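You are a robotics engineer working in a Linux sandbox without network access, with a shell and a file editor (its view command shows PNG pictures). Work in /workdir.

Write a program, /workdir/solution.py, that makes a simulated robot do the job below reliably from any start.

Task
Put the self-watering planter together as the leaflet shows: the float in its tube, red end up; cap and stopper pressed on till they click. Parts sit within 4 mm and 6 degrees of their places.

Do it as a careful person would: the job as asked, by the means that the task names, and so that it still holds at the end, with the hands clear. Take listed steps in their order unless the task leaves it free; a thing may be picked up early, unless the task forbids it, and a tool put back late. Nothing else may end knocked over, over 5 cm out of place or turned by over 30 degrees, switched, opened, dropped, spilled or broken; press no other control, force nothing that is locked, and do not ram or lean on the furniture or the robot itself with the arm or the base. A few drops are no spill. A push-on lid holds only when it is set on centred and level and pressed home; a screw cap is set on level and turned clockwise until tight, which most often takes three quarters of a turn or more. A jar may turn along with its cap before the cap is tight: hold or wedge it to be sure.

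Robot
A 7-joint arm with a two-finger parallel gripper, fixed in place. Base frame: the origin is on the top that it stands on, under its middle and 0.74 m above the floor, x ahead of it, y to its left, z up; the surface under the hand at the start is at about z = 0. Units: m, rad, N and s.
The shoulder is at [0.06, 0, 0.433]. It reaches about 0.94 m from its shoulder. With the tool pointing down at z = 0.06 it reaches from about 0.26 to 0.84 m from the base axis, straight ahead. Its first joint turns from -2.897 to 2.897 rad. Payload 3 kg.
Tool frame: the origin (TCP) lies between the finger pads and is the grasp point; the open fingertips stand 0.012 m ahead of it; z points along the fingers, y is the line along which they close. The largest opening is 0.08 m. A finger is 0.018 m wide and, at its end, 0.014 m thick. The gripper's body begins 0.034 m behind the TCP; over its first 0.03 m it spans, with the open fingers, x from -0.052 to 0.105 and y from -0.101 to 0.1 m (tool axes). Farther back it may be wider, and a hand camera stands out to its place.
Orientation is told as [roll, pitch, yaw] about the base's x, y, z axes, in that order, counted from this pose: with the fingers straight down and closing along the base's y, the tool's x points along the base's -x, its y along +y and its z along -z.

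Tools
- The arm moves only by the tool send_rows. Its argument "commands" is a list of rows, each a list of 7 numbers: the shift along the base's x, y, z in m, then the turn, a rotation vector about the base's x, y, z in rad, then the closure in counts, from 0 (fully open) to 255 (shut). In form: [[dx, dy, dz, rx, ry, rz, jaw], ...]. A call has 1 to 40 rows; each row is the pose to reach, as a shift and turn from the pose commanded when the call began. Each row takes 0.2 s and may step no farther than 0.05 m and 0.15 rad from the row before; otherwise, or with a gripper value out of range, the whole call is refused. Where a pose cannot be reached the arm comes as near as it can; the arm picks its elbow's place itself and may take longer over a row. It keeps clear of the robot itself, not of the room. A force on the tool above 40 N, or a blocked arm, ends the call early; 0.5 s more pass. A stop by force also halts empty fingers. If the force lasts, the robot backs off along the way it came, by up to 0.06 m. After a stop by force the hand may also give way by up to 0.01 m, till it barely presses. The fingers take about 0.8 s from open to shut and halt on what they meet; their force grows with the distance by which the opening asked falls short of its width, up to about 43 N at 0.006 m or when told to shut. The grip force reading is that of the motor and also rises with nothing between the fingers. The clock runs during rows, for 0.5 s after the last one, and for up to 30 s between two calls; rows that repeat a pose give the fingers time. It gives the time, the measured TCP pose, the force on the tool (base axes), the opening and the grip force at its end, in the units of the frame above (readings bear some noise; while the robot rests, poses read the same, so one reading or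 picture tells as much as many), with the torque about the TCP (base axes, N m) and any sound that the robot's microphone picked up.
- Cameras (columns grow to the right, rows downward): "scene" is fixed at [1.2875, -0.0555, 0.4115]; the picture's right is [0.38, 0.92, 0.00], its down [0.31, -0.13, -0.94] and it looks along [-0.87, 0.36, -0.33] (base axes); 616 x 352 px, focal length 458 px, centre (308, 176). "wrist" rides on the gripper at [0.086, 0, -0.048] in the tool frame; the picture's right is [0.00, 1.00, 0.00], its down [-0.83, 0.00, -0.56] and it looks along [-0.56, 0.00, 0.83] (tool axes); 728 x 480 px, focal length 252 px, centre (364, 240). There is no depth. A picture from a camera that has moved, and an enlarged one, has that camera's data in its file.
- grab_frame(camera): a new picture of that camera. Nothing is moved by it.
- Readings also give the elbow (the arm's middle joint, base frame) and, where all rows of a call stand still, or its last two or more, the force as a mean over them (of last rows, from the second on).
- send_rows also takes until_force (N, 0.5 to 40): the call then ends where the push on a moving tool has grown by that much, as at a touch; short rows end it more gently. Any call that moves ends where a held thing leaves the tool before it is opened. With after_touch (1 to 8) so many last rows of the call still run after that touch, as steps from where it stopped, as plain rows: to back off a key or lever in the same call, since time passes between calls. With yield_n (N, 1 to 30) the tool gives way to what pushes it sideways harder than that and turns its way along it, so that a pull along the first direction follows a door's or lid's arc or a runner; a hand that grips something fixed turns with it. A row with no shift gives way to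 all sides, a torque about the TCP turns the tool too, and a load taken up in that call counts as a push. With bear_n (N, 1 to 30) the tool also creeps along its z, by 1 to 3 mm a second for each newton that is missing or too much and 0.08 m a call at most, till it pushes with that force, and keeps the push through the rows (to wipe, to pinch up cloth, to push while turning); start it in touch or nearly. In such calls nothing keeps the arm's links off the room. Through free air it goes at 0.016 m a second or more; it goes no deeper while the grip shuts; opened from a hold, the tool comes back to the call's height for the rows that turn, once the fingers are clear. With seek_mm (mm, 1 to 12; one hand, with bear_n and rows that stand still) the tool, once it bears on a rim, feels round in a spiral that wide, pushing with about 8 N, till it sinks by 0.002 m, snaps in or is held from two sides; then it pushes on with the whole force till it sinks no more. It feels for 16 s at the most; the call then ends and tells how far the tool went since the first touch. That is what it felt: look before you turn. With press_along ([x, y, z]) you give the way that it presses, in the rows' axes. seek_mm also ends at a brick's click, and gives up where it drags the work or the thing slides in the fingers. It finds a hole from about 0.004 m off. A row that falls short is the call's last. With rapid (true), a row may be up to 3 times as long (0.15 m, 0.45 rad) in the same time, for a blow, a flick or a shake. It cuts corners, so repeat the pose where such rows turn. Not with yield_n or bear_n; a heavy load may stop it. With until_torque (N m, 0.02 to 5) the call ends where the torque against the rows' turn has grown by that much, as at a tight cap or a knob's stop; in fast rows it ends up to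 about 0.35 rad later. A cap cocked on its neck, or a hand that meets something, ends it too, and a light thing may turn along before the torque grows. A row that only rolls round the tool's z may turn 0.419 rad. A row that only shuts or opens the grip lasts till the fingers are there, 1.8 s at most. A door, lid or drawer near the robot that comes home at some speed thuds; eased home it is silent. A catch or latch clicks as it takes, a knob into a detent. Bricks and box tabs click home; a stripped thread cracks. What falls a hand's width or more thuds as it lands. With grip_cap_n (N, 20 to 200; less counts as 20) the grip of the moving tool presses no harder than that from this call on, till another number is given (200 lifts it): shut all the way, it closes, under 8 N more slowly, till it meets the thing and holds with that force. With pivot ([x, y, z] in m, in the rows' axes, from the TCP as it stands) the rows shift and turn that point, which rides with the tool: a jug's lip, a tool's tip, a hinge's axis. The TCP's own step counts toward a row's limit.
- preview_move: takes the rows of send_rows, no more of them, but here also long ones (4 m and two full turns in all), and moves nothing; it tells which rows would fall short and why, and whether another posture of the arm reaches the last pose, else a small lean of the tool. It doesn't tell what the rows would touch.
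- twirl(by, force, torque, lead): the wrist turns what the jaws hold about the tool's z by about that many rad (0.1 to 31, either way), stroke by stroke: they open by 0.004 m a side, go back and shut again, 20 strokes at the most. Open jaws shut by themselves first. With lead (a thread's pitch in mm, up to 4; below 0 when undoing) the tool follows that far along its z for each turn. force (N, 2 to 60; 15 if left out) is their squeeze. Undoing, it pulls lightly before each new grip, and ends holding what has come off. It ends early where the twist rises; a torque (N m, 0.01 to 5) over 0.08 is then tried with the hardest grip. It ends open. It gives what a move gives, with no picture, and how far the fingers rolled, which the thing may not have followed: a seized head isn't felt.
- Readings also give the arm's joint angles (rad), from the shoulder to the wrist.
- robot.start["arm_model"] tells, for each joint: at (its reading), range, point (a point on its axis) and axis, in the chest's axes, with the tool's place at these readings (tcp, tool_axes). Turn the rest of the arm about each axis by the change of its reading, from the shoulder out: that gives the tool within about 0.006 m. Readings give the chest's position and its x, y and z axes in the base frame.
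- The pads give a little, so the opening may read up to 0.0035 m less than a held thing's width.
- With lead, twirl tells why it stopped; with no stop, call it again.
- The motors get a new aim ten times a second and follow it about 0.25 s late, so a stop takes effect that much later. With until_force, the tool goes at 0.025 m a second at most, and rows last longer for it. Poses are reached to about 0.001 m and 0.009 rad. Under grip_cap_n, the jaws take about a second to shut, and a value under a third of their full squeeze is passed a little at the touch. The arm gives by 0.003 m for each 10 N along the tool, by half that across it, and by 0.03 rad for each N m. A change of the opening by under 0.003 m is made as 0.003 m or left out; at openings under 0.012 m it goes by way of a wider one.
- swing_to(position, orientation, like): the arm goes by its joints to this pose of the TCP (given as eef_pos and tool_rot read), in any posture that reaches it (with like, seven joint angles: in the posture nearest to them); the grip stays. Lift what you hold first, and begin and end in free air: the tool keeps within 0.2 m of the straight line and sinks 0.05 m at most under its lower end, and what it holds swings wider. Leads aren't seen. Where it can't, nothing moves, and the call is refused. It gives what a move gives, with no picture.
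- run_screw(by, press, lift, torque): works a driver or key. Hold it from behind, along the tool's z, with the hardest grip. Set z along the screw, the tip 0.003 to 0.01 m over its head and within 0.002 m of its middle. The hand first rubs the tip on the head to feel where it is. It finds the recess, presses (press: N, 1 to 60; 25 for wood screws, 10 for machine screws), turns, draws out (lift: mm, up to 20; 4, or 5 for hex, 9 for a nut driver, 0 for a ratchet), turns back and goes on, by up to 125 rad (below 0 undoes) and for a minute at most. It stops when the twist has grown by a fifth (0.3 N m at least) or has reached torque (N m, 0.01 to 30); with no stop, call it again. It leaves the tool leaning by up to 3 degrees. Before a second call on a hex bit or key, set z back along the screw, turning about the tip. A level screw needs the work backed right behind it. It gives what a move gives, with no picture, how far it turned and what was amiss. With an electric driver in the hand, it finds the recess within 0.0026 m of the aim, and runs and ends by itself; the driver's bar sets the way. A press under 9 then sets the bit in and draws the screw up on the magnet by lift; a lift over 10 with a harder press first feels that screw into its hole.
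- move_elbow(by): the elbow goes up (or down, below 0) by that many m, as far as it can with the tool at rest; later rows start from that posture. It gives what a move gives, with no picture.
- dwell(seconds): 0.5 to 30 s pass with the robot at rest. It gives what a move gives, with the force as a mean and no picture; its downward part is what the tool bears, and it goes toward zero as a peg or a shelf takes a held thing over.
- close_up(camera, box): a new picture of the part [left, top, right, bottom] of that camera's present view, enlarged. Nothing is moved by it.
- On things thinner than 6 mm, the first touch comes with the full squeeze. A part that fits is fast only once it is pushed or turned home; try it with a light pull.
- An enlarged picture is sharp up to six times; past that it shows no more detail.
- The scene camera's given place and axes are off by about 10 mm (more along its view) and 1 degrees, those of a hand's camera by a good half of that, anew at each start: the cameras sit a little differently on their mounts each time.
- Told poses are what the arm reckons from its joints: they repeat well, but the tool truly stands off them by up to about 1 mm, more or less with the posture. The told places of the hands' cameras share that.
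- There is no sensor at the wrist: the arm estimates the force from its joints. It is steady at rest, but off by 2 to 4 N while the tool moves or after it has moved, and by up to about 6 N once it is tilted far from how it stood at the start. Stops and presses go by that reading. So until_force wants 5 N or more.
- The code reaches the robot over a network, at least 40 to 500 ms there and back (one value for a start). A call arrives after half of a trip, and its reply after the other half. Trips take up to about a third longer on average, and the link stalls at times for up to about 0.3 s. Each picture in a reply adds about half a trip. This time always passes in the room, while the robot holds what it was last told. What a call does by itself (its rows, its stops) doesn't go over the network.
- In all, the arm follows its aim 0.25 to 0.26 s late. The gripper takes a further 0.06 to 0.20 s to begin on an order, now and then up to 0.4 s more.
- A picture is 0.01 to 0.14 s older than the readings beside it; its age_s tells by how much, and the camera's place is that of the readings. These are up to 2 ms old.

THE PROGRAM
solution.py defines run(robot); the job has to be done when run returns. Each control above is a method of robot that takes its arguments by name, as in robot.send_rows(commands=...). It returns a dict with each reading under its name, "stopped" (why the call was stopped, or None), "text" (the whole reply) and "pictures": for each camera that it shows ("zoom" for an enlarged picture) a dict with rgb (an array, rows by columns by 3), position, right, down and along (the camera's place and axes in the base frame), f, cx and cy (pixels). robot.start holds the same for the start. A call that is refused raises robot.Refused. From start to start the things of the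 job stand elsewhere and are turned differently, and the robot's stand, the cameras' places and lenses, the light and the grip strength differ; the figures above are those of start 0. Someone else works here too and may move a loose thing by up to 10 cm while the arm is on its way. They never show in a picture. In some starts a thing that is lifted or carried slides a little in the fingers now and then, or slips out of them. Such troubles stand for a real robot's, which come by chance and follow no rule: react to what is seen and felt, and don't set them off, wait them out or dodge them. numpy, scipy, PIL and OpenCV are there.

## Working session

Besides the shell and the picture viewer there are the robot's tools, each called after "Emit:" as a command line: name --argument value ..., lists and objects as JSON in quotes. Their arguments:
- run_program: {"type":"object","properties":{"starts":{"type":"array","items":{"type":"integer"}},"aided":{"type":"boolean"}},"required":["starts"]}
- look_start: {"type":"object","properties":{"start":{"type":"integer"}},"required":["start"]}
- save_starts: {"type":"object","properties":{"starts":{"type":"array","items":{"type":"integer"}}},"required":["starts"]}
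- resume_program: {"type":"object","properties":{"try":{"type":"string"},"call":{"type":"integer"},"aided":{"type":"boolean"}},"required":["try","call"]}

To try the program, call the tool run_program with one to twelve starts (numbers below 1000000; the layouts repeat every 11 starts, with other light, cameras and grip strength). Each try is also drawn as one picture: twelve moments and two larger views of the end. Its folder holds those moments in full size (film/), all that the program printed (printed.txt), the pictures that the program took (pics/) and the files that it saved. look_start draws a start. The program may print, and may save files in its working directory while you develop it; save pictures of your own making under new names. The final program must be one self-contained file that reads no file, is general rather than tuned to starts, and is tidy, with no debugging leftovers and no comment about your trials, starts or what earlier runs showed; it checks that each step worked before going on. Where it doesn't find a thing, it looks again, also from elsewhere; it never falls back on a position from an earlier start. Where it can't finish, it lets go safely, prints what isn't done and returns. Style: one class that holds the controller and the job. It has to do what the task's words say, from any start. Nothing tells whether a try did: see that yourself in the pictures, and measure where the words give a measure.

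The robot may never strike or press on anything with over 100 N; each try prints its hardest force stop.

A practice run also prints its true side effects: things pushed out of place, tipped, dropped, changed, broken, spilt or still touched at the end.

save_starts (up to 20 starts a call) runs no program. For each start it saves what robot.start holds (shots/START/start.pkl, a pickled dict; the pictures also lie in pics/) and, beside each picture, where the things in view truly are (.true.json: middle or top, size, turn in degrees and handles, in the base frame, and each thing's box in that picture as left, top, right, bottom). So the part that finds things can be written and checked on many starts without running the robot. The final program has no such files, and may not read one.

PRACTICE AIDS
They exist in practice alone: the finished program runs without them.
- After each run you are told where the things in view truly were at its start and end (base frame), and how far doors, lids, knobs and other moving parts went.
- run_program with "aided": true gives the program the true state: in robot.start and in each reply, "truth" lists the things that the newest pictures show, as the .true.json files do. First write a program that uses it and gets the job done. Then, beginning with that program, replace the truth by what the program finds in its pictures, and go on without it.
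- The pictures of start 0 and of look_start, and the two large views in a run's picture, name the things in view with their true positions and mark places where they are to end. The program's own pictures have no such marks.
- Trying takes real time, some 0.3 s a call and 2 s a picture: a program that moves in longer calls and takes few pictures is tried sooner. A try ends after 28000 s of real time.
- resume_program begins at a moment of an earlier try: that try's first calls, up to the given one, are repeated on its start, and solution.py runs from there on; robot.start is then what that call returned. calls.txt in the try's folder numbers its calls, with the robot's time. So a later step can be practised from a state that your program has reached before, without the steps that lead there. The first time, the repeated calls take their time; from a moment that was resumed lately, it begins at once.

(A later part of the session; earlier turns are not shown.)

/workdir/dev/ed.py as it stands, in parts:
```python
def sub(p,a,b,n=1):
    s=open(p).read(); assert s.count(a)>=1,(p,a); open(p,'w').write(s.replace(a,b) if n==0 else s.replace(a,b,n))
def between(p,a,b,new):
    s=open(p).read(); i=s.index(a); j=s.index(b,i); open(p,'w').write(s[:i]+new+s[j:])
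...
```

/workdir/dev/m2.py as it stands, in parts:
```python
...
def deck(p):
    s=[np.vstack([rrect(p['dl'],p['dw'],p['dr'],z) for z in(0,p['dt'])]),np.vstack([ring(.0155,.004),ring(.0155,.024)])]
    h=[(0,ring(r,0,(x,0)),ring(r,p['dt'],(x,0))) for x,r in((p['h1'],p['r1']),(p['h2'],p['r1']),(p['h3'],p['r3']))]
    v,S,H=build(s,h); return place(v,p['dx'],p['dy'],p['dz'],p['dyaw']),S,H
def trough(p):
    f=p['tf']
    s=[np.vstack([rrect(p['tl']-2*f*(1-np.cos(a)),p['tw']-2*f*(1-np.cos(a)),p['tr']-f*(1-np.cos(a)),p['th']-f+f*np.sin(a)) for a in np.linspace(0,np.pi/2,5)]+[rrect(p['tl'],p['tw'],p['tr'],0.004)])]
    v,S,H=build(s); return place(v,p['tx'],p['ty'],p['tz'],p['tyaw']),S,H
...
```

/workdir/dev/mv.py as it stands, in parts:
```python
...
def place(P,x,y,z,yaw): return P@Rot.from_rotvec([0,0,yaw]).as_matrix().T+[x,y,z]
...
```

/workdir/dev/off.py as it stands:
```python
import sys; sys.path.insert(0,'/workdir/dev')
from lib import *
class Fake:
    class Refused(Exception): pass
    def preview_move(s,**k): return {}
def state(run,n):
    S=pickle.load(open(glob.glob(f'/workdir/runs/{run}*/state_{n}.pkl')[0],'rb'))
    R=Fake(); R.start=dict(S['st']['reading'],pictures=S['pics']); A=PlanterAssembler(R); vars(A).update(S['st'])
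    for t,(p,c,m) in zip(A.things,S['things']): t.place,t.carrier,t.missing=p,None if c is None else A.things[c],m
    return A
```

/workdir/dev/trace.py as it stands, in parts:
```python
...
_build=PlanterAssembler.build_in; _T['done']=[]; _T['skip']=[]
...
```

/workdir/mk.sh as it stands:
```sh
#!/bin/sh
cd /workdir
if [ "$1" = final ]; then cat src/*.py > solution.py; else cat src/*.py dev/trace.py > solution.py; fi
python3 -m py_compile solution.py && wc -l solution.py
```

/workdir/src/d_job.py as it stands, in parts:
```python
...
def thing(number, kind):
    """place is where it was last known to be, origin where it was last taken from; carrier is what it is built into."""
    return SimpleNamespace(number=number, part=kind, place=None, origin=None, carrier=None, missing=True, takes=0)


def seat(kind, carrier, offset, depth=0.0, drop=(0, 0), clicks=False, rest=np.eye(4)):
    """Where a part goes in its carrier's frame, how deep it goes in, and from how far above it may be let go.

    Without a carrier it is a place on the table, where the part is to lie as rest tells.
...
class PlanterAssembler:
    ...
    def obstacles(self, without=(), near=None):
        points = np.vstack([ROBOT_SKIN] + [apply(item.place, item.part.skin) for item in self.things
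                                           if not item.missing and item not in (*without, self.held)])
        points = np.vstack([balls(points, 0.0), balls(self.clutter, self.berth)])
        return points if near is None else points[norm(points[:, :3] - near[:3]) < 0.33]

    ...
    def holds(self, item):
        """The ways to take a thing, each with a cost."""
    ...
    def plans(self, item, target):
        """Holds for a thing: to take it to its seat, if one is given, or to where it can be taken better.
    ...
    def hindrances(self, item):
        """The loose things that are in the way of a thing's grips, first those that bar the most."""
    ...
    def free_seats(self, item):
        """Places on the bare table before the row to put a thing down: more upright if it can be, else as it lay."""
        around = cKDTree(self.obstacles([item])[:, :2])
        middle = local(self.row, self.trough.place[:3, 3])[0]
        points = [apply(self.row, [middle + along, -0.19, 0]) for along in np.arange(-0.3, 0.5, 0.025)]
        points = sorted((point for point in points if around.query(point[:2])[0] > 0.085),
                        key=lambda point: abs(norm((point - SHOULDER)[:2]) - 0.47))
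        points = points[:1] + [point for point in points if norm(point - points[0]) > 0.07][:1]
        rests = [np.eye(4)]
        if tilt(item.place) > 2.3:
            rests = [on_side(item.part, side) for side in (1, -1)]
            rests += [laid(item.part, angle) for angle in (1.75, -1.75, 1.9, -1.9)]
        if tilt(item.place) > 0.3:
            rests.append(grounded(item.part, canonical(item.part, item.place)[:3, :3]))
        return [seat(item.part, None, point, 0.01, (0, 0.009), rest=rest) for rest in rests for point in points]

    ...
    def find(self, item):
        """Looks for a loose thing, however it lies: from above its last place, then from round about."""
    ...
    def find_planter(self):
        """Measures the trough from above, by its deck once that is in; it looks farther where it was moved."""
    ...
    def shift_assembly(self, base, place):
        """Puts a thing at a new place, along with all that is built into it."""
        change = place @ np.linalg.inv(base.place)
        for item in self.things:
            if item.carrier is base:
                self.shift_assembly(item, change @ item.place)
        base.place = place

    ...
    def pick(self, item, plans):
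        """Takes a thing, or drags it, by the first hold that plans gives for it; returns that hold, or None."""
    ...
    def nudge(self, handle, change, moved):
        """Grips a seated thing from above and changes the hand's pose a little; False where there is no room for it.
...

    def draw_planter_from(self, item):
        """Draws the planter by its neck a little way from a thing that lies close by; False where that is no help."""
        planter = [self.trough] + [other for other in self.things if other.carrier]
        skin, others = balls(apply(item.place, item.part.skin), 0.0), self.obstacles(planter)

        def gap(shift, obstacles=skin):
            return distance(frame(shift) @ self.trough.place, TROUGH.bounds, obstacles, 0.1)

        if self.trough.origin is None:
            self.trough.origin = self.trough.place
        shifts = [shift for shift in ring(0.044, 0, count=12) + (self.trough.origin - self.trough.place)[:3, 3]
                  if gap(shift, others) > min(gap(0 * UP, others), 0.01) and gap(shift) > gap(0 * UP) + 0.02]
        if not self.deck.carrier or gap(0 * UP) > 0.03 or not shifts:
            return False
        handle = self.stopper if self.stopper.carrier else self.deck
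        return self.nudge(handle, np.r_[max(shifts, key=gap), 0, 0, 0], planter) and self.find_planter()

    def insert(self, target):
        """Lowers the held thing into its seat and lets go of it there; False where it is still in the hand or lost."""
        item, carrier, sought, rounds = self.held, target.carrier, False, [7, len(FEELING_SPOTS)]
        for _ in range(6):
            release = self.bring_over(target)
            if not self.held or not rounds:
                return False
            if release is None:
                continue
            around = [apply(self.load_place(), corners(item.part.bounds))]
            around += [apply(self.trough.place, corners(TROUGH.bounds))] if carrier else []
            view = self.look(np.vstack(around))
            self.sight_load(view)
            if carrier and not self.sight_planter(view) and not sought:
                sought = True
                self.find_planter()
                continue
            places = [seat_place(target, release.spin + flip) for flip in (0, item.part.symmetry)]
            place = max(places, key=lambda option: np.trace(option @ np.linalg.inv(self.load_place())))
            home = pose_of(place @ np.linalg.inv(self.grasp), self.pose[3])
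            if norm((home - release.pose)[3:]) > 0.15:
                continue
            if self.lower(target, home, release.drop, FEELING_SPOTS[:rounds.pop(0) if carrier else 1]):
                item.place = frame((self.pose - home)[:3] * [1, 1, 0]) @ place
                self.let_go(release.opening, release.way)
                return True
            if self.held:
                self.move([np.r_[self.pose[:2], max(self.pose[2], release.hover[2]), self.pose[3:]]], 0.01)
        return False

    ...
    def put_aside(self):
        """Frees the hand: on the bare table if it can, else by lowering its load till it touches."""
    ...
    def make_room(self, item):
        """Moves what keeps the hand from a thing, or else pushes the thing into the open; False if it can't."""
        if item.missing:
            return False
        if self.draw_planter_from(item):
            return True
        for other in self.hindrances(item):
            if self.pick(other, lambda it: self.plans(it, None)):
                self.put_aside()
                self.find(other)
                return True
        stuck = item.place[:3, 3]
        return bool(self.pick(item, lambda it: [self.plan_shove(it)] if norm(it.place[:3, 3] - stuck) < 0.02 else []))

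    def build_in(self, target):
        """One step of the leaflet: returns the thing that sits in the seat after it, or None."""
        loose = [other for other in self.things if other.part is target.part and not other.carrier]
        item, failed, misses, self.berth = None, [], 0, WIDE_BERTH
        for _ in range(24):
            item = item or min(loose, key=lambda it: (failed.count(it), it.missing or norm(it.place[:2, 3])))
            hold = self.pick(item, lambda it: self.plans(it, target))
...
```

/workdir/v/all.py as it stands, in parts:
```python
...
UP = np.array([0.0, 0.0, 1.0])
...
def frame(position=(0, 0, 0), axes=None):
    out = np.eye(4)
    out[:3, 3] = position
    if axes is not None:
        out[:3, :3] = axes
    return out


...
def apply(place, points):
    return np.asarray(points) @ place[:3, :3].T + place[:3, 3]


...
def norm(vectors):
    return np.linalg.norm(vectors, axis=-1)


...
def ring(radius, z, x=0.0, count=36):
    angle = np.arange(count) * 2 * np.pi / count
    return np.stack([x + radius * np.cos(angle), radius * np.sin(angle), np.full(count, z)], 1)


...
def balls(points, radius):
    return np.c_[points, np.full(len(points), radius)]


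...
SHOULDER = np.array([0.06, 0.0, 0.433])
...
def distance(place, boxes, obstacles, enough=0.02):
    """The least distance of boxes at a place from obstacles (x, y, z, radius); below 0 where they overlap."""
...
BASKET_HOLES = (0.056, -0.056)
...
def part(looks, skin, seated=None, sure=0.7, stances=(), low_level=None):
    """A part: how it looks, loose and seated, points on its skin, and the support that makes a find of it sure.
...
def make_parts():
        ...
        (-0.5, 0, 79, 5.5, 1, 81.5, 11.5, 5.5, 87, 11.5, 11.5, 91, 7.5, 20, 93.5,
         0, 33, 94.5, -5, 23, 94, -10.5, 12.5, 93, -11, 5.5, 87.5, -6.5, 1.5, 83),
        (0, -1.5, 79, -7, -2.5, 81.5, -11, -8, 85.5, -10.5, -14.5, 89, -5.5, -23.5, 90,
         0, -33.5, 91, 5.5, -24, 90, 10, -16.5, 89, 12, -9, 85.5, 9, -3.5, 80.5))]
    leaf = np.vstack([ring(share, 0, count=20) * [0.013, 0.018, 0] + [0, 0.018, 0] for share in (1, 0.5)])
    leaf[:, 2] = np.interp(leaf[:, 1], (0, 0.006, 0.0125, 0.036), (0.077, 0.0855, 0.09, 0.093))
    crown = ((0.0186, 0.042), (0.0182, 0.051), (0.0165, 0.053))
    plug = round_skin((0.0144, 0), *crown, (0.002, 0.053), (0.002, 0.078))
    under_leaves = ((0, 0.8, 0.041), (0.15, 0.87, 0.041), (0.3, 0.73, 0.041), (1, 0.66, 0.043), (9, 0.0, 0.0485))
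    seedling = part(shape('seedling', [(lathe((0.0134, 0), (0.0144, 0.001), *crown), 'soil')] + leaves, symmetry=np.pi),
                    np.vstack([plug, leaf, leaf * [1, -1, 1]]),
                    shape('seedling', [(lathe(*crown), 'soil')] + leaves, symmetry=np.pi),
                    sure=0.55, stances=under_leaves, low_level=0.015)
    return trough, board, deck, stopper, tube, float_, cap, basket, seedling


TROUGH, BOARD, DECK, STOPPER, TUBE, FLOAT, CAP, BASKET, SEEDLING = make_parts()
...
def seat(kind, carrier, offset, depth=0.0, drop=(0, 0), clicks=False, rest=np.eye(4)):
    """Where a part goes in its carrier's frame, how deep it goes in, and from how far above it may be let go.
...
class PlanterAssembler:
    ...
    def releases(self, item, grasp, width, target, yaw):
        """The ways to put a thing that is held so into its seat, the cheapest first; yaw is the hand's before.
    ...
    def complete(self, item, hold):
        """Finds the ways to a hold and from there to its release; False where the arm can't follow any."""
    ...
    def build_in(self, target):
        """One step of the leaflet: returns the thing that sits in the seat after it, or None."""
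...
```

```bash
cd /workdir; cat > /tmp/e.py <<'E'
exec(open('dev/ed.py').read())
sub(B,"""    under_leaves = ((0, 0.8, 0.041), (0.15, 0.87, 0.041), (0.3, 0.73, 0.041), (1, 0.66, 0.043), (9, 0.0, 0.0485))
""","""    under_leaves = ((0, 0.8, 0.041), (0.15, 0.87, 0.041), (0.3, 0.73, 0.041), (1, 0.66, 0.043), (3, 0.61, 0.044),
                    (9, 0.0, 0.0485))
""")
sub(D,'''    """place is where it was last known to be, origin where it was last taken from; carrier is what it is built into."""
    return SimpleNamespace(number=number, part=kind, place=None, origin=None, carrier=None, missing=True, takes=0)
''','''    """place is where it was last known to be, origin where it was last taken from; carrier is what it is built into.

    shuns are the spots that it has been in the way of.
    """
    return SimpleNamespace(number=number, part=kind, place=None, origin=None, carrier=None, missing=True, takes=0,
                           shuns=[])
''')
sub(D,"""                        key=lambda point: abs(norm((point - SHOULDER)[:2]) - 0.47))
""","""                        key=lambda point: abs(norm((point - SHOULDER)[:2]) - 0.47)
                        + sum(2 * max(0.2 - norm((point - spot)[:2]), 0) for spot in item.shuns))
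""")
sub(D,"""        for other in self.hindrances(item):
            if self.pick(other, lambda it: self.plans(it, None)):
                self.put_aside()
                self.find(other)
                return True
        stuck = item.place[:3, 3]
""","""        stuck = item.place[:3, 3]
        for other in self.hindrances(item):
            other.shuns.append(stuck)
            moved_before = other.takes and sum(norm(spot - stuck) < 0.02 for spot in other.shuns) > 1
            if not moved_before and self.pick(other, lambda it: self.plans(it, None)):
                self.put_aside()
                self.find(other)
                return True
""")
between(D,"    def draw_planter_from(self, item):","    def insert(self, target):",'''    def draw_planter_from(self, item):
        """Draws the planter a little way from a thing that it keeps hand or wrist from; False where that is no help."""
        planter, start = [self.trough] + [other for other in self.things if other.carrier], self.trough.place
        skin, others = balls(apply(item.place, item.part.skin), 0.0), self.obstacles(planter)

        def gap(shift, obstacles=skin):
            return distance(frame(shift) @ start, TROUGH.bounds, obstacles, 0.1)

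        def ways(shift):
            self.shift_assembly(self.trough, frame(shift) @ start)
            count = len(self.holds(item))
            self.shift_assembly(self.trough, start)
            return count

        if not self.deck.carrier or gap(0 * UP) > 0.03 and ways(0 * UP):
            return False
        if self.trough.origin is None:
            self.trough.origin = start
        worth = ways if gap(0 * UP) > 0.03 else gap
        shifts = [shift for shift in ring(0.044, 0, count=12) + (self.trough.origin - start)[:3, 3]
                  if gap(shift, others) > min(gap(0 * UP, others), 0.01)]
        shift, handle = max(shifts, key=worth, default=0 * UP), self.stopper if self.stopper.carrier else self.deck
        return (worth(shift) > worth(0 * UP) + 0.02 and self.nudge(handle, np.r_[shift, 0, 0, 0], planter)
                and self.find_planter())

''')
E
python3 /tmp/e.py; cat dev/ed.py; grep -n "things" dev/trace.py; sed -n '/def draw_planter_from/,/def insert/p' src/d_job.py | tail -8; ls runs/080_start319 | head -50 | tr '\n' ' '; tail -25 runs/080_start319/printed.txt | cut -c1-170
```

```text
def sub(p,a,b,n=1):
    s=open(p).read(); assert s.count(a)>=1,(p,a); open(p,'w').write(s.replace(a,b) if n==0 else s.replace(a,b,n))
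def between(p,a,b,new):
    s=open(p).read(); i=s.index(a); j=s.index(b,i); open(p,'w').write(s[:i]+new+s[j:])
A,B,C,D=('/workdir/src/a_geometry.py','/workdir/src/b_parts.py','/workdir/src/c_vision.py','/workdir/src/d_job.py'); T='/workdir/dev/trace.py'
36:                _LOG.append(dict(tag='c%d'%s.n,pics={k:dict(p,rgb=cv2.imencode('.jpg',p['rgb'],[1,97])[1].tobytes()) for k,p in r['pictures'].items()},gains=A.gains,pos=A.reading['eef_pos'],rot=A.reading['tool_rot'],gap=A.reading['finger_gap'],truth=_T['truth'],mount=A.mount,grasp=A.grasp,held=A.held and A.held.part.name,places=[(t.part.name,t.place) for t in A.things]))
47:_wrap('study',lambda s,r,*a:(s.mount[:3,3]*1e3).round(1).tolist()+[t.part.name for t in s.things if t.missing])
48:_wrap('survey',lambda s,r:'\n   '+'\n   '.join(_err(t) for t in s.things))
91:        return s.things[i]
92:    ids=[id(t) for t in s.things]
93:    st={k:v for k,v in vars(s).items() if k not in('robot','things','trough','deck','stopper','cap','float','board','tube','held')}
94:    pickle.dump(dict(st=st,things=[(t.place,t.carrier and ids.index(id(t.carrier)),t.missing) for t in s.things],done=_T['done'],pics=_T['pics']),open('state_%d.pkl'%s.robot.n,'wb'))
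114:        for t,(p,c,m) in zip(A.things,S["things"]): t.place,t.carrier,t.missing=p,None if c is None else A.things[c],m
        worth = ways if gap(0 * UP) > 0.03 else gap
        shifts = [shift for shift in ring(0.044, 0, count=12) + (self.trough.origin - start)[:3, 3]
                  if gap(shift, others) > min(gap(0 * UP, others), 0.01)]
        shift, handle = max(shifts, key=worth, default=0 * UP), self.stopper if self.stopper.carrier else self.deck
        return (worth(shift) > worth(0 * UP) + 0.02 and self.nudge(handle, np.r_[shift, 0, 0, 0], planter)
                and self.find_planter())

    def insert(self, target):
calls.txt film film.png log.pkl pics printed.txt solution.py state_36.pkl state_54.pkl state_651.pkl state_668.pkl state_685.pkl state_753.pkl state_770.pkl state_787.pkl state_804.pkl trace.txt FAIL stopper
FAIL seedling
Not sure: the seedling was felt to go into its place, but could not be seen there.
```

```bash
cd /workdir; tail -32 runs/080_start319/trace.txt | cut -c1-170; sed -n 85,125p dev/trace.py
```

```text
   #873 t2119 send_ [0.096 0.405 0.222] [ 0.26  0.4  -0.  ] gap 0.0799 G0 F [-0.1, -0.1, 0.4] q [0.6 0.1 0.8 2.6 0.4 0.7 0.8]    
      off [-0.6, 0.0, -0.6, -3.8, -0.0, -4.0]
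   #876 t2125 send_ [ 0.491 -0.02   0.223] [0.26 0.4  0.  ] gap 0.0799 G0 F [0.8, -0.4, 1.1] q [-0.1  0.2  0.1  2.3 -0.1  1.  -0.2]    
      off [0.1, -0.2, 0.3, -1.8, 1.0, 2.0]
   #879 t2129 send_ [ 0.691 -0.021  0.222] [0.26 0.4  0.  ] gap 0.0799 G0 F [1.2, -1.2, 0.1] q [-0.1  0.7  0.1  1.5 -0.1  1.3 -0.2]    
      off [0.2, 0.3, -0.4, 0.2, 1.0, 0.0]
   #882 t2134 send_ [0.8   0.193 0.222] [2.1  0.39 0.  ] gap 0.0799 G0 F [1.5, -1.7, 0.4] q [ 0.1  0.9  0.3  1.2 -0.7  1.  -1.4]    
      off [-0.3, -0.0, -0.0, 5.6, -6.0, 0.0]
   #885 t2139 send_ [ 0.428 -0.154  0.223] [1.57 0.4  0.  ] gap 0.0799 G0 F [0.2, -1.0, 0.1] q [-0.3  0.  -0.   2.7 -1.   0.5 -1. ]    
      off [0.3, -0.3, 0.5, -1.8, 0.0, 2.0]
   #888 t2147 send_ [-0.104  0.408  0.223] [0.26 0.4  0.  ] gap 0.0799 G0 F [1.8, -0.4, 0.2] q [0.8 0.2 1.  2.6 0.5 0.5 1.1]    
      off [-0.0, -0.0, 0.4, 0.2, 5.0, 2.0]
   #891 t2155 send_ [ 0.289 -0.197  0.222] [0.26 0.39 0.  ] gap 0.0799 G0 F [0.7, -0.7, -0.9] q [-0.4 -0.1 -0.2  2.8 -0.5  0.8 -0.5]    
      off [-0.3, -0.3, -0.4, 0.2, -6.0, 0.0]
   #894 t2161 send_ [0.814 0.02  0.223] [ 1.84  0.41 -0.  ] gap 0.0799 G0 F [0.5, -2.3, 0.3] q [-0.   0.9  0.2  1.3 -0.7  1.  -1.4]    
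      off [0.5, 0.7, 0.1, 2.4, 6.0, -2.0]
   #897 t2169 send_ [-0.054  0.341  0.223] [-2.39 -0.3  -0.  ] gap 0.0799 G0 F [1.0, -1.8, 0.3] q [ 0.1  0.5  1.6  2.7 -0.5  0.6 -1.8]    
      off [0.6, 0.5, 0.0, -4.4, -0.8, -1.8]
   #898 t2171 send_ [-0.109  0.251  0.2  ] [-2.09 -0.4   0.  ] gap 0.0799 G0 F [0.8, -3.2, 0.9] q [ 0.2  0.6  1.5  2.9 -0.5  0.6 -1.9]    
      off [-0.5, 0.1, -0.0, 3.4, -0.0, 0.0]
   #901 t2180 send_ [ 0.574 -0.188  0.222] [2.62 0.4  0.  ] gap 0.0799 G0 F [0.9, -1.6, 0.1] q [-1.   0.4  0.5  2.3 -1.3  0.2 -2. ]    
      off [0.2, -0.5, -0.0, 0.0, 1.0, 2.0]
   #904 t2183 send_ [ 0.773 -0.19   0.223] [2.62 0.4  0.  ] gap 0.0799 G0 F [1.5, -2.4, 2.0] q [-0.8  0.8  0.6  1.7 -1.   0.6 -2.2]    
      off [-0.7, 0.5, 0.4, 0.0, -2.0, 2.0]
   #907 t2190 send_ [-0.032 -0.385  0.223] [-0.1  0.4 -0. ] gap 0.0799 G0 F [2.2, -0.4, 1.6] q [-1.5  0.  -0.2  2.7 -0.8  0.6 -0.9]    
      off [0.4, -0.3, -0.3, 0.7, 1.4, -4.4]
   #908 t2193 send_ [-0.126 -0.253  0.222] [-0.79  0.4   0.  ] gap 0.0799 G0 F [2.6, -0.4, 0.7] q [-1.7 -0.2 -0.4  2.9 -0.8  0.7 -0.7]    
      off [0.4, 0.1, -0.0, -5.6, -4.0, 2.0]
find #909 29.0s (False, 'seedling@[0.388 0.323 0.08 ] err[-112.4    5.     1.1] dyaw0.1 tilt0.0/0')
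inspect #909 30.0s (True, 'seedling@[0.388 0.323 0.08 ] err[-112.4    5.     1.1] dyaw0.1 tilt0.0/0', array([0., 0., 0.]))
   #911 t2202 send_ [0.487 0.275 0.282] [-0.78  0.4   0.  ] gap 0.0799 G0 F [2.0, -1.3, 0.5] q [-0.3  0.2  0.8  2.3  0.3  0.8  1.1]    
      off [-0.7, -0.5, -0.2, 0.4, 0.0, 2.0]
_PARTS={p.name:p for p in (TROUGH,BOARD,DECK,STOPPER,TUBE,FLOAT,CAP,BASKET,SEEDLING)}
_build=PlanterAssembler.build_in; _T['done']=[]; _T['skip']=[]
def _build2(s,target):
    if _T['skip']:
        i=_T['skip'].pop(0); _T['done'].append(i)
        if i<0: r=thing(-1,target.part); r.place=seat_place(target); return r
        return s.things[i]
    ids=[id(t) for t in s.things]
    st={k:v for k,v in vars(s).items() if k not in('robot','things','trough','deck','stopper','cap','float','board','tube','held')}
    pickle.dump(dict(st=st,things=[(t.place,t.carrier and ids.index(id(t.carrier)),t.missing) for t in s.things],done=_T['done'],pics=_T['pics']),open('state_%d.pkl'%s.robot.n,'wb'))
    _p('STEP #%d'%s.robot.n,target.part.name)
    r=_build(s,target) if target.carrier.carrier or target.carrier is s.trough else None
    if not r and _T['drop'] and target.part is not DECK:
        print('FAIL',target.part.name); r=thing(-1,target.part); r.place=seat_place(target); _T['done'].append(-1); return r
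    if r: _T['done'].append(ids.index(id(r)))
    return r
PlanterAssembler.build_in=_build2
def run(robot):
    P=_Proxy(robot); S=None
    rng=np.random.default_rng(int(robot.start['pictures']['wrist']['rgb'].sum()) if 'pictures' in robot.start and robot.start['pictures'] else 0)
    R=lambda:float(rng.integers(1,5)) if rng.random()<0.7 else float(rng.uniform(0.2,0.9))
    _T['drop']=eval(open('/workdir/dev/drops.txt').read(),dict(R=R))
    if robot.start['time']>1:
        path=open('/workdir/dev/resume.txt').read().strip(); S=pickle.load(open(path,'rb')); P.n=int(path.split('_')[-1][:-4])
        P.start=dict(robot.start,pictures=S['pics'])
    _T['pics']={'wrist':P.start['pictures']['wrist']}
    A=_T['A']=PlanterAssembler(P)
    if S:
        vars(A).update(S['st']); _T['skip']=list(S['done'])
        for t,(p,c,m) in zip(A.things,S["things"]): t.place,t.carrier,t.missing=p,None if c is None else A.things[c],m
        A.berth=WIDE_BERTH; A.fumbles=getattr(A,'fumbles',[]); A.survey=lambda:vars(A).pop('survey'); A.find_planter=lambda:bool(vars(A).pop('find_planter'))
    if S and os.path.exists('/workdir/dev/exp.py'): A.run=lambda:exec(open('/workdir/dev/exp.py').read(),dict(globals(),A=A))
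    try: A.run()
    finally: pickle.dump(_LOG,open('log.pkl','wb'))
```

```bash
cd /workdir; ./mk.sh; cat > dev/exp.py <<'E'
_T['skip']=[]
print(bool(A.build_in(seat(STOPPER, A.deck, (0,0,0.015),0.009,clicks=True))))
E
echo /workdir/runs/080_start319/state_651.pkl > dev/resume.txt; cat dev/k.sh; cat dev/o.sh
```

```text
2387 solution.py
#!/bin/sh
# key lines of a run between two regexes
grep -v "      off" runs/$1*/trace.txt | grep -v "^plan #.*None" | grep -v "^   #" | grep -v "^low_way\|^locate\|^between_f.*True\|^sight_planter.*True" | sed 's/np.float64//g; s/array//g; s/  */ /g' | sed -n "/$2/,/${3:-ZZZ}/p" | cut -c1-${W:-170} | head -${N:-60}
#!/bin/sh
# odd events of runs
for r in "$@"; do for d in /workdir/runs/$r*; do echo "== $(basename $d) $(cat $d/printed.txt)"; grep -v "      off" $d/trace.txt | grep -E "^(STEP|DROP|find |find_pl.*False|nudge|survey|drag|insert.*False|lower.*False|between.*False|refresh.*False|pick.*(False|aside)|sight_pl.*False|inspect.*False|press_home.*False)|left the|thud|block" | sed -E 's/np\.float64//g; s/array//g; s/np\.//g; s/ [0-9.]+s / /; s/@\[[^]]*\]//; s/^STEP (#[0-9]+) (...).*/\2\1/; s/^ *(#[0-9]+) .*(left the|thud|block).*/\1 \2/; s/, \(\[[^]]*\]\)\)$//; s/tilt0.0\/0//' | tr -d "'()," | cut -c1-90 | tr '\n' ' ' | sed -E 's/ +/ /g'; echo; done; done
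```

Emit:
resume_program --try "080_start319" --call 651 --aided true

```text
start 319: the program crashed; ended at 1601 s after 0 calls; force stops 0; side effects: none; picture: runs/081_start319/film.png
truly, at the start (base frame, m): planter trough middle [0.444, 0.282, 0.035], turned 2.0 degrees; planter deck middle [0.131, 0.299, 0.012], turned 24.0 degrees; gauge tube middle [0.645, 0.235, 0.061], turned 0.0 degrees; gauge float middle [0.705, 0.235, 0.053], turned 0.0 degrees; net basket middle [0.635, 0.315, 0.032], turned 0.0 degrees; seedling plug middle [0.775, 0.315, 0.056], turned 0.0 degrees; net basket middle [0.707, 0.315, 0.032], turned 0.0 degrees; seedling plug middle [0.838, 0.315, 0.056], turned 0.0 degrees; filler stopper middle [0.835, 0.235, 0.021], turned 0.0 degrees; gauge cap middle [0.77, 0.235, 0.016], turned 0.0 degrees
truly, at the end (base frame, m): planter trough middle [0.443, 0.321, 0.035], turned -3.0 degrees; planter deck middle [0.443, 0.322, 0.07], turned -3.0 degrees; gauge tube middle [0.645, 0.235, 0.061], turned 0.0 degrees; gauge float middle [0.705, 0.235, 0.053], turned 0.0 degrees; net basket middle [0.635, 0.315, 0.032], turned 0.0 degrees; seedling plug middle [0.775, 0.315, 0.056], turned 0.0 degrees; net basket middle [0.518, 0.092, 0.023], turned 3.0 degrees; seedling plug middle [0.838, 0.315, 0.056], turned 0.0 degrees; filler stopper middle [0.581, 0.213, 0.012], turned -177.0 degrees; gauge cap middle [0.77, 0.235, 0.016], turned 0.0 degrees; seedling board middle [0.735, 0.28, 0.018], turned 0.0 degrees; yellow t-shirt middle [0.526, 0.508, 0.032], its own corners (two of the hem, then the upper outer ends) [[0.531, 0.429, 0.001], [0.522, 0.501, 0.001], [0.624, 0.557, 0.001], [0.449, 0.453, 0.001]],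 the middle of its top edge [0.548, 0.592, 0.005], 20% lying open
Traceback (most recent call last):
  File "solution.py", line 2386, in run
    try: A.run()
         ~~~~~^^
  File "solution.py", line 2385, in <lambda>
    if S and os.path.exists('/workdir/dev/exp.py'): A.run=lambda:exec(open('/workdir/dev/exp.py').read(),dict(globals(),A=A))
                                                                 ~~~~^^^^^^^^^^^^^^^^^^^^^^^^^^^^^^^^^^^^^^^^^^^^^^^^^^^^^^^^
  File "<string>", line 2, in <module>
  File "solution.py", line 2363, in _build2
    pickle.dump(dict(st=st,things=[(t.place,t.carrier and ids.index(id(t.carrier)),t.missing) for t in s.things],done=_T['done'],pics=_T['pics']),open('state_%d.pkl'%s.robot.n,'wb'))
    ~~~~~~~~~~~^^^^^^^^^^^^^^^^^^^^^^^^^^^^^^^^^^^^^^^^^^^^^^^^^^^^^^^^^^^^^^^^^^^^^^^^^^^^^^^^^^^^^^^^^^^^^^^^^^^^^^^^^^^^^^^^^^^^^^^^^^^^^^^^^^^^^^^^^^^^^^^^^^^^^^^^^^^^^^^^^^^^^^^
AttributeError: Can't get local object 'run.<locals>.<lambda>'
```

```bash
cd /workdir; cat > dev/exp.py <<'E'
_T['skip']=[]
print(bool(_build(A,seat(STOPPER, A.deck, (0,0,0.015),0.009,clicks=True))))
E
```

```text
(no output)
```

Emit:
resume_program --try "080_start319" --call 651 --aided true

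```text
start 319: the program ran to its end; ended at 1768 s after 60 calls; force stops 0; side effects: none; picture: runs/082_start319/film.png
truly, at the start (base frame, m): planter trough middle [0.444, 0.282, 0.035], turned 2.0 degrees; planter deck middle [0.131, 0.299, 0.012], turned 24.0 degrees; gauge tube middle [0.645, 0.235, 0.061], turned 0.0 degrees; gauge float middle [0.705, 0.235, 0.053], turned 0.0 degrees; net basket middle [0.635, 0.315, 0.032], turned 0.0 degrees; seedling plug middle [0.775, 0.315, 0.056], turned 0.0 degrees; net basket middle [0.707, 0.315, 0.032], turned 0.0 degrees; seedling plug middle [0.838, 0.315, 0.056], turned 0.0 degrees; filler stopper middle [0.835, 0.235, 0.021], turned 0.0 degrees; gauge cap middle [0.77, 0.235, 0.016], turned 0.0 degrees
truly, at the end (base frame, m): planter trough middle [0.406, 0.325, 0.035], turned -2.0 degrees; planter deck middle [0.406, 0.325, 0.07], turned -2.0 degrees; gauge tube middle [0.645, 0.235, 0.061], turned 0.0 degrees; gauge float middle [0.705, 0.235, 0.053], turned 0.0 degrees; net basket middle [0.635, 0.315, 0.032], turned 0.0 degrees; seedling plug middle [0.775, 0.315, 0.056], turned 0.0 degrees; net basket middle [0.518, 0.092, 0.023], turned 3.0 degrees; seedling plug middle [0.838, 0.315, 0.056], turned 0.0 degrees; filler stopper middle [0.406, 0.325, 0.084], turned -85.0 degrees; gauge cap middle [0.77, 0.235, 0.016], turned 0.0 degrees; yellow t-shirt middle [0.526, 0.508, 0.032], its own corners (two of the hem, then the upper outer ends) [[0.531, 0.429, 0.001], [0.522, 0.501, 0.001], [0.624, 0.557, 0.001], [0.449, 0.453, 0.001]], the middle of its top edge [0.548, 0.592, 0.005], 20% lying open; planter leaflet middle [0.144, 0.54, 0.133], turned 5.0 degrees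; seedling board middle [0.735, 0.28, 0.018], turned 0.0 degrees
True
```

```bash
cd /workdir; W=150 N=50 dev/k.sh 082 '.' 
```

```text
pick #651 8.2s (False, 'stopper', '')
refresh #654 0.2s (True, 'stopper@[0.581 0.213 0.012] err[ 0.5 -0.2 0. ] tilt180.0/180')
pick #654 8.8s (False, 'stopper', '')
nudge #662 15.4s (True, ([-0.044, 0. , 0. , 0. , 0. , 0. ]), 'trough@[0.402 0.321 0.035] err[-41.1 0.3 -0.1] dyaw0.4 tilt0.0/0')
plan #663 0.6s ('stopper', (([ 0.581, 0.213, 0.016, -0.009, -0.242, -0. ]), (0.049), ([0., 0., 1.]), (8.89)))
refresh #666 0.2s (True, 'stopper@[0.582 0.213 0.012] err[0.9 0.4 0. ] tilt180.0/180')
pick #671 9.3s (True, 'stopper', 'aside')
sight_load #675 0.1s ('stopper@[0.4 0.092 0.048] err[ 0.5 0.8 -4.8] tilt102.2/109', (0.75))
lower #677 0.0s (True, 'stopper', ([ 0. , -0.1, 4.9]), 4, ([-1.57, 0.88, -0. ]))
insert #679 1.2s (True, 'stopper')
find #689 5.3s (True, 'stopper@[0.41 0.04 0.015] err[-0.6 -1.1 0.3] tilt89.4/93')
plan #690 6.4s ('stopper', (([ 0.417, 0.03 , 0.017, 1.912, -0.46 , 0. ]), (0.053), ([0., 0., 1.]), (6.62)))
refresh #693 0.1s (True, 'stopper@[0.409 0.041 0.015] err[-1.8 -0.5 0.3] tilt89.4/93')
pick #698 15.4s (True, 'stopper', '')
sight_load #701 0.1s ('stopper@[0.401 0.321 0.118] err[ 0.8 -0.3 -0.1] tilt0.1/8', (1.0))
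lower #708 0.0s (True, 'stopper', ([ 1.6, 0.8, -2. ]), 0, ([2.71, 1.1 , 0. ]))
insert #710 1.8s (True, 'stopper')
inspect #711 0.1s (True, 'stopper@[0.406 0.324 0.086] err[ 0.3 -0.6 1.8] tilt0.0/0', ([1.5, 0.8, 0. ]))
press_home #711 0.0s (True, True)
```

```bash
cd /workdir; grep -n "^STEP" runs/080_start319/trace.txt; cat > dev/exp.py <<'E'
_T['skip']=[]
t=seat(SEEDLING, A.deck, (BASKET_HOLES[1], 0, -0.026), 0.042, (0, 0.0045))
print(bool(_build(A,t)))
E
echo /workdir/runs/080_start319/state_804.pkl > dev/resume.txt
```

```text
49:STEP #36 deck
83:STEP #54 stopper
1358:STEP #651 tube
1390:STEP #668 float
1423:STEP #685 cap
1529:STEP #753 basket
1561:STEP #770 basket
1593:STEP #787 seedling
1625:STEP #804 seedling
```

Emit:
resume_program --try "080_start319" --call 804 --aided true

```text
start 319: the program ran to its end; ended at 2040 s after 19 calls; force stops 0; side effects: none; picture: runs/083_start319/film.png
truly, at the start (base frame, m): planter trough middle [0.444, 0.282, 0.035], turned 2.0 degrees; planter deck middle [0.131, 0.299, 0.012], turned 24.0 degrees; gauge tube middle [0.645, 0.235, 0.061], turned 0.0 degrees; gauge float middle [0.705, 0.235, 0.053], turned 0.0 degrees; net basket middle [0.635, 0.315, 0.032], turned 0.0 degrees; seedling plug middle [0.775, 0.315, 0.056], turned 0.0 degrees; net basket middle [0.707, 0.315, 0.032], turned 0.0 degrees; seedling plug middle [0.838, 0.315, 0.056], turned 0.0 degrees; filler stopper middle [0.835, 0.235, 0.021], turned 0.0 degrees; gauge cap middle [0.77, 0.235, 0.016], turned 0.0 degrees
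truly, at the end (base frame, m): planter trough middle [0.443, 0.321, 0.035], turned -3.0 degrees; planter deck middle [0.443, 0.322, 0.07], turned -3.0 degrees; gauge tube middle [0.551, 0.317, 0.062], turned -3.0 degrees; gauge float middle [0.551, 0.317, 0.058], turned -4.0 degrees; net basket middle [0.386, 0.324, 0.051], turned -10.0 degrees; seedling plug middle [0.498, 0.316, 0.079], turned -3.0 degrees; net basket middle [0.499, 0.318, 0.051], turned -8.0 degrees; seedling plug middle [0.388, 0.324, 0.079], turned -4.0 degrees; filler stopper middle [0.581, 0.213, 0.012], turned -177.0 degrees; gauge cap middle [0.551, 0.317, 0.111], turned 4.0 degrees; yellow t-shirt middle [0.526, 0.508, 0.032], its own corners (two of the hem, then the upper outer ends) [[0.531, 0.429, 0.001], [0.522, 0.501, 0.001], [0.624, 0.557, 0.001], [0.449, 0.453, 0.001]], the middle of its top edge [0.548, 0.592, 0.005], 20% lying open; planter leaflet middle [0.144, 0.54, 0.133], turned 5.0 degrees; seedling board middle [0.735, 0.28, 0.018], turned 0.0 degrees
True
```

```bash
cd /workdir; grep -n "^STEP" runs/078_start308/trace.txt | tail -2; cat > dev/exp.py <<'E'
_T['skip']=[]
SEEDLING.stances=((0,0.8,0.041),(9,0.0,0.0485))
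t=seat(SEEDLING, A.deck, (BASKET_HOLES[1], 0, -0.026), 0.042, (0, 0.0045))
print(bool(_build(A,t)))
E
n=$(grep "^STEP" runs/078_start308/trace.txt | tail -1 | sed 's/STEP #//; s/ .*//'); echo /workdir/runs/078_start308/state_$n.pkl | tee dev/resume.txt
```

```text
293:STEP #166 seedling
325:STEP #183 seedling
/workdir/runs/078_start308/state_183.pkl
```

Emit:
resume_program --try "078_start308" --call 183 --aided true

```text
start 308: the program ran to its end; ended at 531 s after 15 calls; force stops 0; side effects: none; picture: runs/084_start308/film.png
truly, at the start (base frame, m): planter trough middle [0.444, 0.282, 0.035], turned 2.0 degrees; planter deck middle [0.131, 0.299, 0.012], turned 24.0 degrees; gauge tube middle [0.645, 0.235, 0.061], turned 0.0 degrees; gauge float middle [0.705, 0.235, 0.053], turned 0.0 degrees; net basket middle [0.635, 0.315, 0.032], turned 0.0 degrees; seedling plug middle [0.775, 0.315, 0.056], turned 0.0 degrees; net basket middle [0.707, 0.315, 0.032], turned 0.0 degrees; seedling plug middle [0.838, 0.315, 0.056], turned 0.0 degrees; filler stopper middle [0.835, 0.235, 0.021], turned 0.0 degrees; gauge cap middle [0.77, 0.235, 0.016], turned 0.0 degrees; planter leaflet middle [0.144, 0.54, 0.133], turned 5.0 degrees; yellow t-shirt middle [0.526, 0.508, 0.032], its own corners (two of the hem, then the upper outer ends) [[0.531, 0.429, 0.001], [0.522, 0.501, 0.001], [0.624, 0.557, 0.001], [0.449, 0.453, 0.001]], the middle of its top edge [0.548, 0.592, 0.005], 20% lying open
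truly, at the end (base frame, m): planter trough middle [0.409, 0.3, 0.035], turned 2.0 degrees; planter deck middle [0.408, 0.301, 0.07], turned 2.0 degrees; gauge tube middle [0.517, 0.303, 0.062], turned 1.0 degrees; gauge float middle [0.518, 0.303, 0.058], turned -1.0 degrees; net basket middle [0.465, 0.302, 0.051], turned -29.0 degrees; seedling plug middle [0.464, 0.302, 0.079], turned 1.0 degrees; net basket middle [0.352, 0.299, 0.051], turned -13.0 degrees; seedling plug middle [0.838, 0.315, 0.056], turned 0.0 degrees; filler stopper middle [0.408, 0.301, 0.084], turned -13.0 degrees; gauge cap middle [0.517, 0.303, 0.111], turned 0.0 degrees; yellow t-shirt middle [0.526, 0.508, 0.032], its own corners (two of the hem, then the upper outer ends) [[0.531, 0.429, 0.001], [0.522, 0.501, 0.001], [0.624, 0.557, 0.001], [0.449, 0.453, 0.001]], the middle of its top edge [0.548, 0.592, 0.005], 20% lying open; seedling board middle [0.735, 0.28, 0.018], turned 0.0 degrees; planter leaflet middle [0.144, 0.54, 0.133], turned 5.0 degrees
False
```

```bash
cd /workdir; W=150 N=50 dev/k.sh 084 '.' 
```

```text
pick #183 0.1s (False, 'seedling', '')
refresh #187 0.2s (True, 'seedling@[0.84 0.313 0.056] err[ 1.7 -2.1 0.2] dyaw-0.3 tilt0.0/0')
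pick #190 0.3s (False, 'seedling', '')
nudge #198 10.4s (True, ([-0.038, 0.022, 0. , 0. , 0. , 0. ]), 'trough@[0.41 0.301 0.035] err[-33.8 18.7 0. ] dyaw-0.4 tilt0.0/0')
pick #198 13.3s (False, 'seedling', '')
plan_shove #198 6.8s None
pick #198 6.8s (False, 'seedling', '')
pick #198 13.2s (False, 'seedling', '')
plan_shove #198 6.9s None
pick #198 6.9s (False, 'seedling', '')
```

```bash
cd /workdir; cat > /tmp/e.py <<'E'
exec(open('dev/ed.py').read())
sub(D,"""        def ways(shift):
            self.shift_assembly(self.trough, frame(shift) @ start)
            count = len(self.holds(item))
            self.shift_assembly(self.trough, start)
            return count

        if not self.deck.carrier or gap(0 * UP) > 0.03 and ways(0 * UP):
""","""        def ways(shift):
            count = 0
            for share in (0.4, 0.7, 1):
                self.shift_assembly(self.trough, frame(share * shift) @ start)
                count += len(self.holds(item))
            self.shift_assembly(self.trough, start)
            return count

        if not self.deck.carrier or gap(0 * UP) > 0.03 and self.holds(item):
""")
E
python3 /tmp/e.py; ./mk.sh
```

```text
2389 solution.py
```

Emit:
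resume_program --try "078_start308" --call 183 --aided true

```text
start 308: the program ran to its end; ended at 533 s after 15 calls; force stops 0; side effects: none; picture: runs/085_start308/film.png
truly, at the start (base frame, m): planter trough middle [0.444, 0.282, 0.035], turned 2.0 degrees; planter deck middle [0.131, 0.299, 0.012], turned 24.0 degrees; gauge tube middle [0.645, 0.235, 0.061], turned 0.0 degrees; gauge float middle [0.705, 0.235, 0.053], turned 0.0 degrees; net basket middle [0.635, 0.315, 0.032], turned 0.0 degrees; seedling plug middle [0.775, 0.315, 0.056], turned 0.0 degrees; net basket middle [0.707, 0.315, 0.032], turned 0.0 degrees; seedling plug middle [0.838, 0.315, 0.056], turned 0.0 degrees; filler stopper middle [0.835, 0.235, 0.021], turned 0.0 degrees; gauge cap middle [0.77, 0.235, 0.016], turned 0.0 degrees; planter leaflet middle [0.144, 0.54, 0.133], turned 5.0 degrees; yellow t-shirt middle [0.526, 0.508, 0.032], its own corners (two of the hem, then the upper outer ends) [[0.531, 0.429, 0.001], [0.522, 0.501, 0.001], [0.624, 0.557, 0.001], [0.449, 0.453, 0.001]], the middle of its top edge [0.548, 0.592, 0.005], 20% lying open
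truly, at the end (base frame, m): planter trough middle [0.403, 0.282, 0.035], turned 1.0 degrees; planter deck middle [0.402, 0.28, 0.07], turned 1.0 degrees; gauge tube middle [0.51, 0.282, 0.062], turned 1.0 degrees; gauge float middle [0.511, 0.281, 0.058], turned -1.0 degrees; net basket middle [0.458, 0.282, 0.051], turned -29.0 degrees; seedling plug middle [0.458, 0.282, 0.079], turned 1.0 degrees; net basket middle [0.346, 0.279, 0.051], turned -14.0 degrees; seedling plug middle [0.838, 0.315, 0.056], turned 0.0 degrees; filler stopper middle [0.402, 0.28, 0.084], turned -13.0 degrees; gauge cap middle [0.51, 0.282, 0.111], turned 1.0 degrees; yellow t-shirt middle [0.526, 0.508, 0.032], its own corners (two of the hem, then the upper outer ends) [[0.531, 0.429, 0.001], [0.522, 0.501, 0.001], [0.624, 0.557, 0.001], [0.449, 0.453, 0.001]], the middle of its top edge [0.548, 0.592, 0.005], 20% lying open; seedling board middle [0.735, 0.28, 0.018], turned 0.0 degrees; planter leaflet middle [0.144, 0.54, 0.133], turned 5.0 degrees
False
```

```bash
cd /workdir; W=150 N=50 dev/k.sh 085 '.' 
```

```text
pick #183 0.1s (False, 'seedling', '')
refresh #187 0.2s (True, 'seedling@[0.839 0.313 0.056] err[ 1.4 -1.6 0.2] dyaw0.0 tilt0.0/0')
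pick #190 0.2s (False, 'seedling', '')
nudge #198 10.9s (True, ([-0.044, 0. , 0. , 0. , 0. , 0. ]), 'trough@[0.403 0.28 0.035] err[-40.5 -1.8 0. ] dyaw-0.5 tilt0.0/0')
pick #198 14.1s (False, 'seedling', '')
plan_shove #198 6.8s None
pick #198 6.8s (False, 'seedling', '')
pick #198 14.2s (False, 'seedling', '')
plan_shove #198 6.4s None
pick #198 6.4s (False, 'seedling', '')
```

```bash
cd /workdir/dev; cat > t65.py <<'E'
from off import *
import time
A=state('078_start308',183); s=[t for t in A.things if t.part is SEEDLING and not t.carrier][0]
print([t.place[:3,3].round(3) for t in A.things if t.part is SEEDLING])
st=A.trough.place
for sh in ((0,0),(-0.042,0),(0,0.04),(0,0.06),(0,-0.05),(0,-0.1),(-0.04,0.04),(-.07,.06),(0.005,0.02)):
    A.shift_assembly(A.trough,frame((*sh,0))@st)
    t=seat(SEEDLING, A.deck, (BASKET_HOLES[1], 0, -0.026), 0.042, (0, 0.0045))
    out=[]
    for h in A.holds(s):
        r=A.releases(s,h.grasp,h.width,t,h.pose[3])
        ok=None
        if r: h.release=r[0]; ok=A.complete(s,h)
        out.append((round(float(h.pose[4]),2),round(float(h.pose[3]),2),len(r),ok))
    print(sh,out)
E
python3 t65.py
```

```text
[array([0.501, 0.282, 0.031]), array([0.839, 0.313, 0.009])]
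(0, 0) [(0.66, 3.14, 26, True), (0.61, 3.14, 31, True)]
(-0.042, 0) [(0.8, 3.14, 21, False), (0.87, 3.14, 21, False), (0.66, 3.14, 25, True), (0.61, 3.14, 31, True)]
(0, 0.04) [(0.61, 3.14, 31, True)]
(0, 0.06) [(0.61, 3.14, 32, True)]
(0, -0.05) [(0.66, 3.14, 25, True), (0.61, 3.14, 31, True)]
(0, -0.1) [(0.8, 3.14, 21, True), (0.87, 3.14, 21, True), (0.66, 3.14, 25, True), (0.61, 3.14, 31, True)]
(-0.04, 0.04) [(0.8, 3.14, 20, False), (0.66, 3.14, 26, True), (0.61, 3.14, 32, True)]
(-0.07, 0.06) [(0.8, 3.14, 21, True), (0.87, 3.14, 16, False), (0.66, 3.14, 26, True), (0.61, 3.14, 32, True)]
(0.005, 0.02) [(0.61, 3.14, 31, True)]
```

```bash
cd /workdir; rm -f dev/exp.py; ./mk.sh final; awk 'length>120' solution.py; python3 -m pyflakes solution.py 2>&1 | head; grep -n "open(\|pickle\|truth" solution.py; cat dev/err.py
```

```text
2271 solution.py
python3.13: No module named pyflakes
1460:    def ways_into_open(self, item):
1486:        for gain, length, way in self.ways_into_open(item):
import sys,numpy as np
# start: trough x y yaw | deck | tube | float | basket+ | seed+ yaw | basket- | seed- yaw  (mm)
for line in sys.stdin:
    v=list(map(float,line.split())); n,tx,ty,ta=v[:4]; a=np.radians(ta); c,s=np.cos(a),np.sin(a)
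    P=[v[4:6],v[6:8],v[8:10],v[10:12],v[12:14],v[15:17],v[17:19]]; X=[0,108,108,56,56,-56,-56]
    e=[np.hypot(p[0]-tx-c*x,p[1]-ty-s*x) for p,x in zip(P,X)]
    print(int(n),np.round(e,1),'max %.1f'%max(e),'yaw',[(y-ta+90)%180-90 for y in (v[14],v[19])])
```

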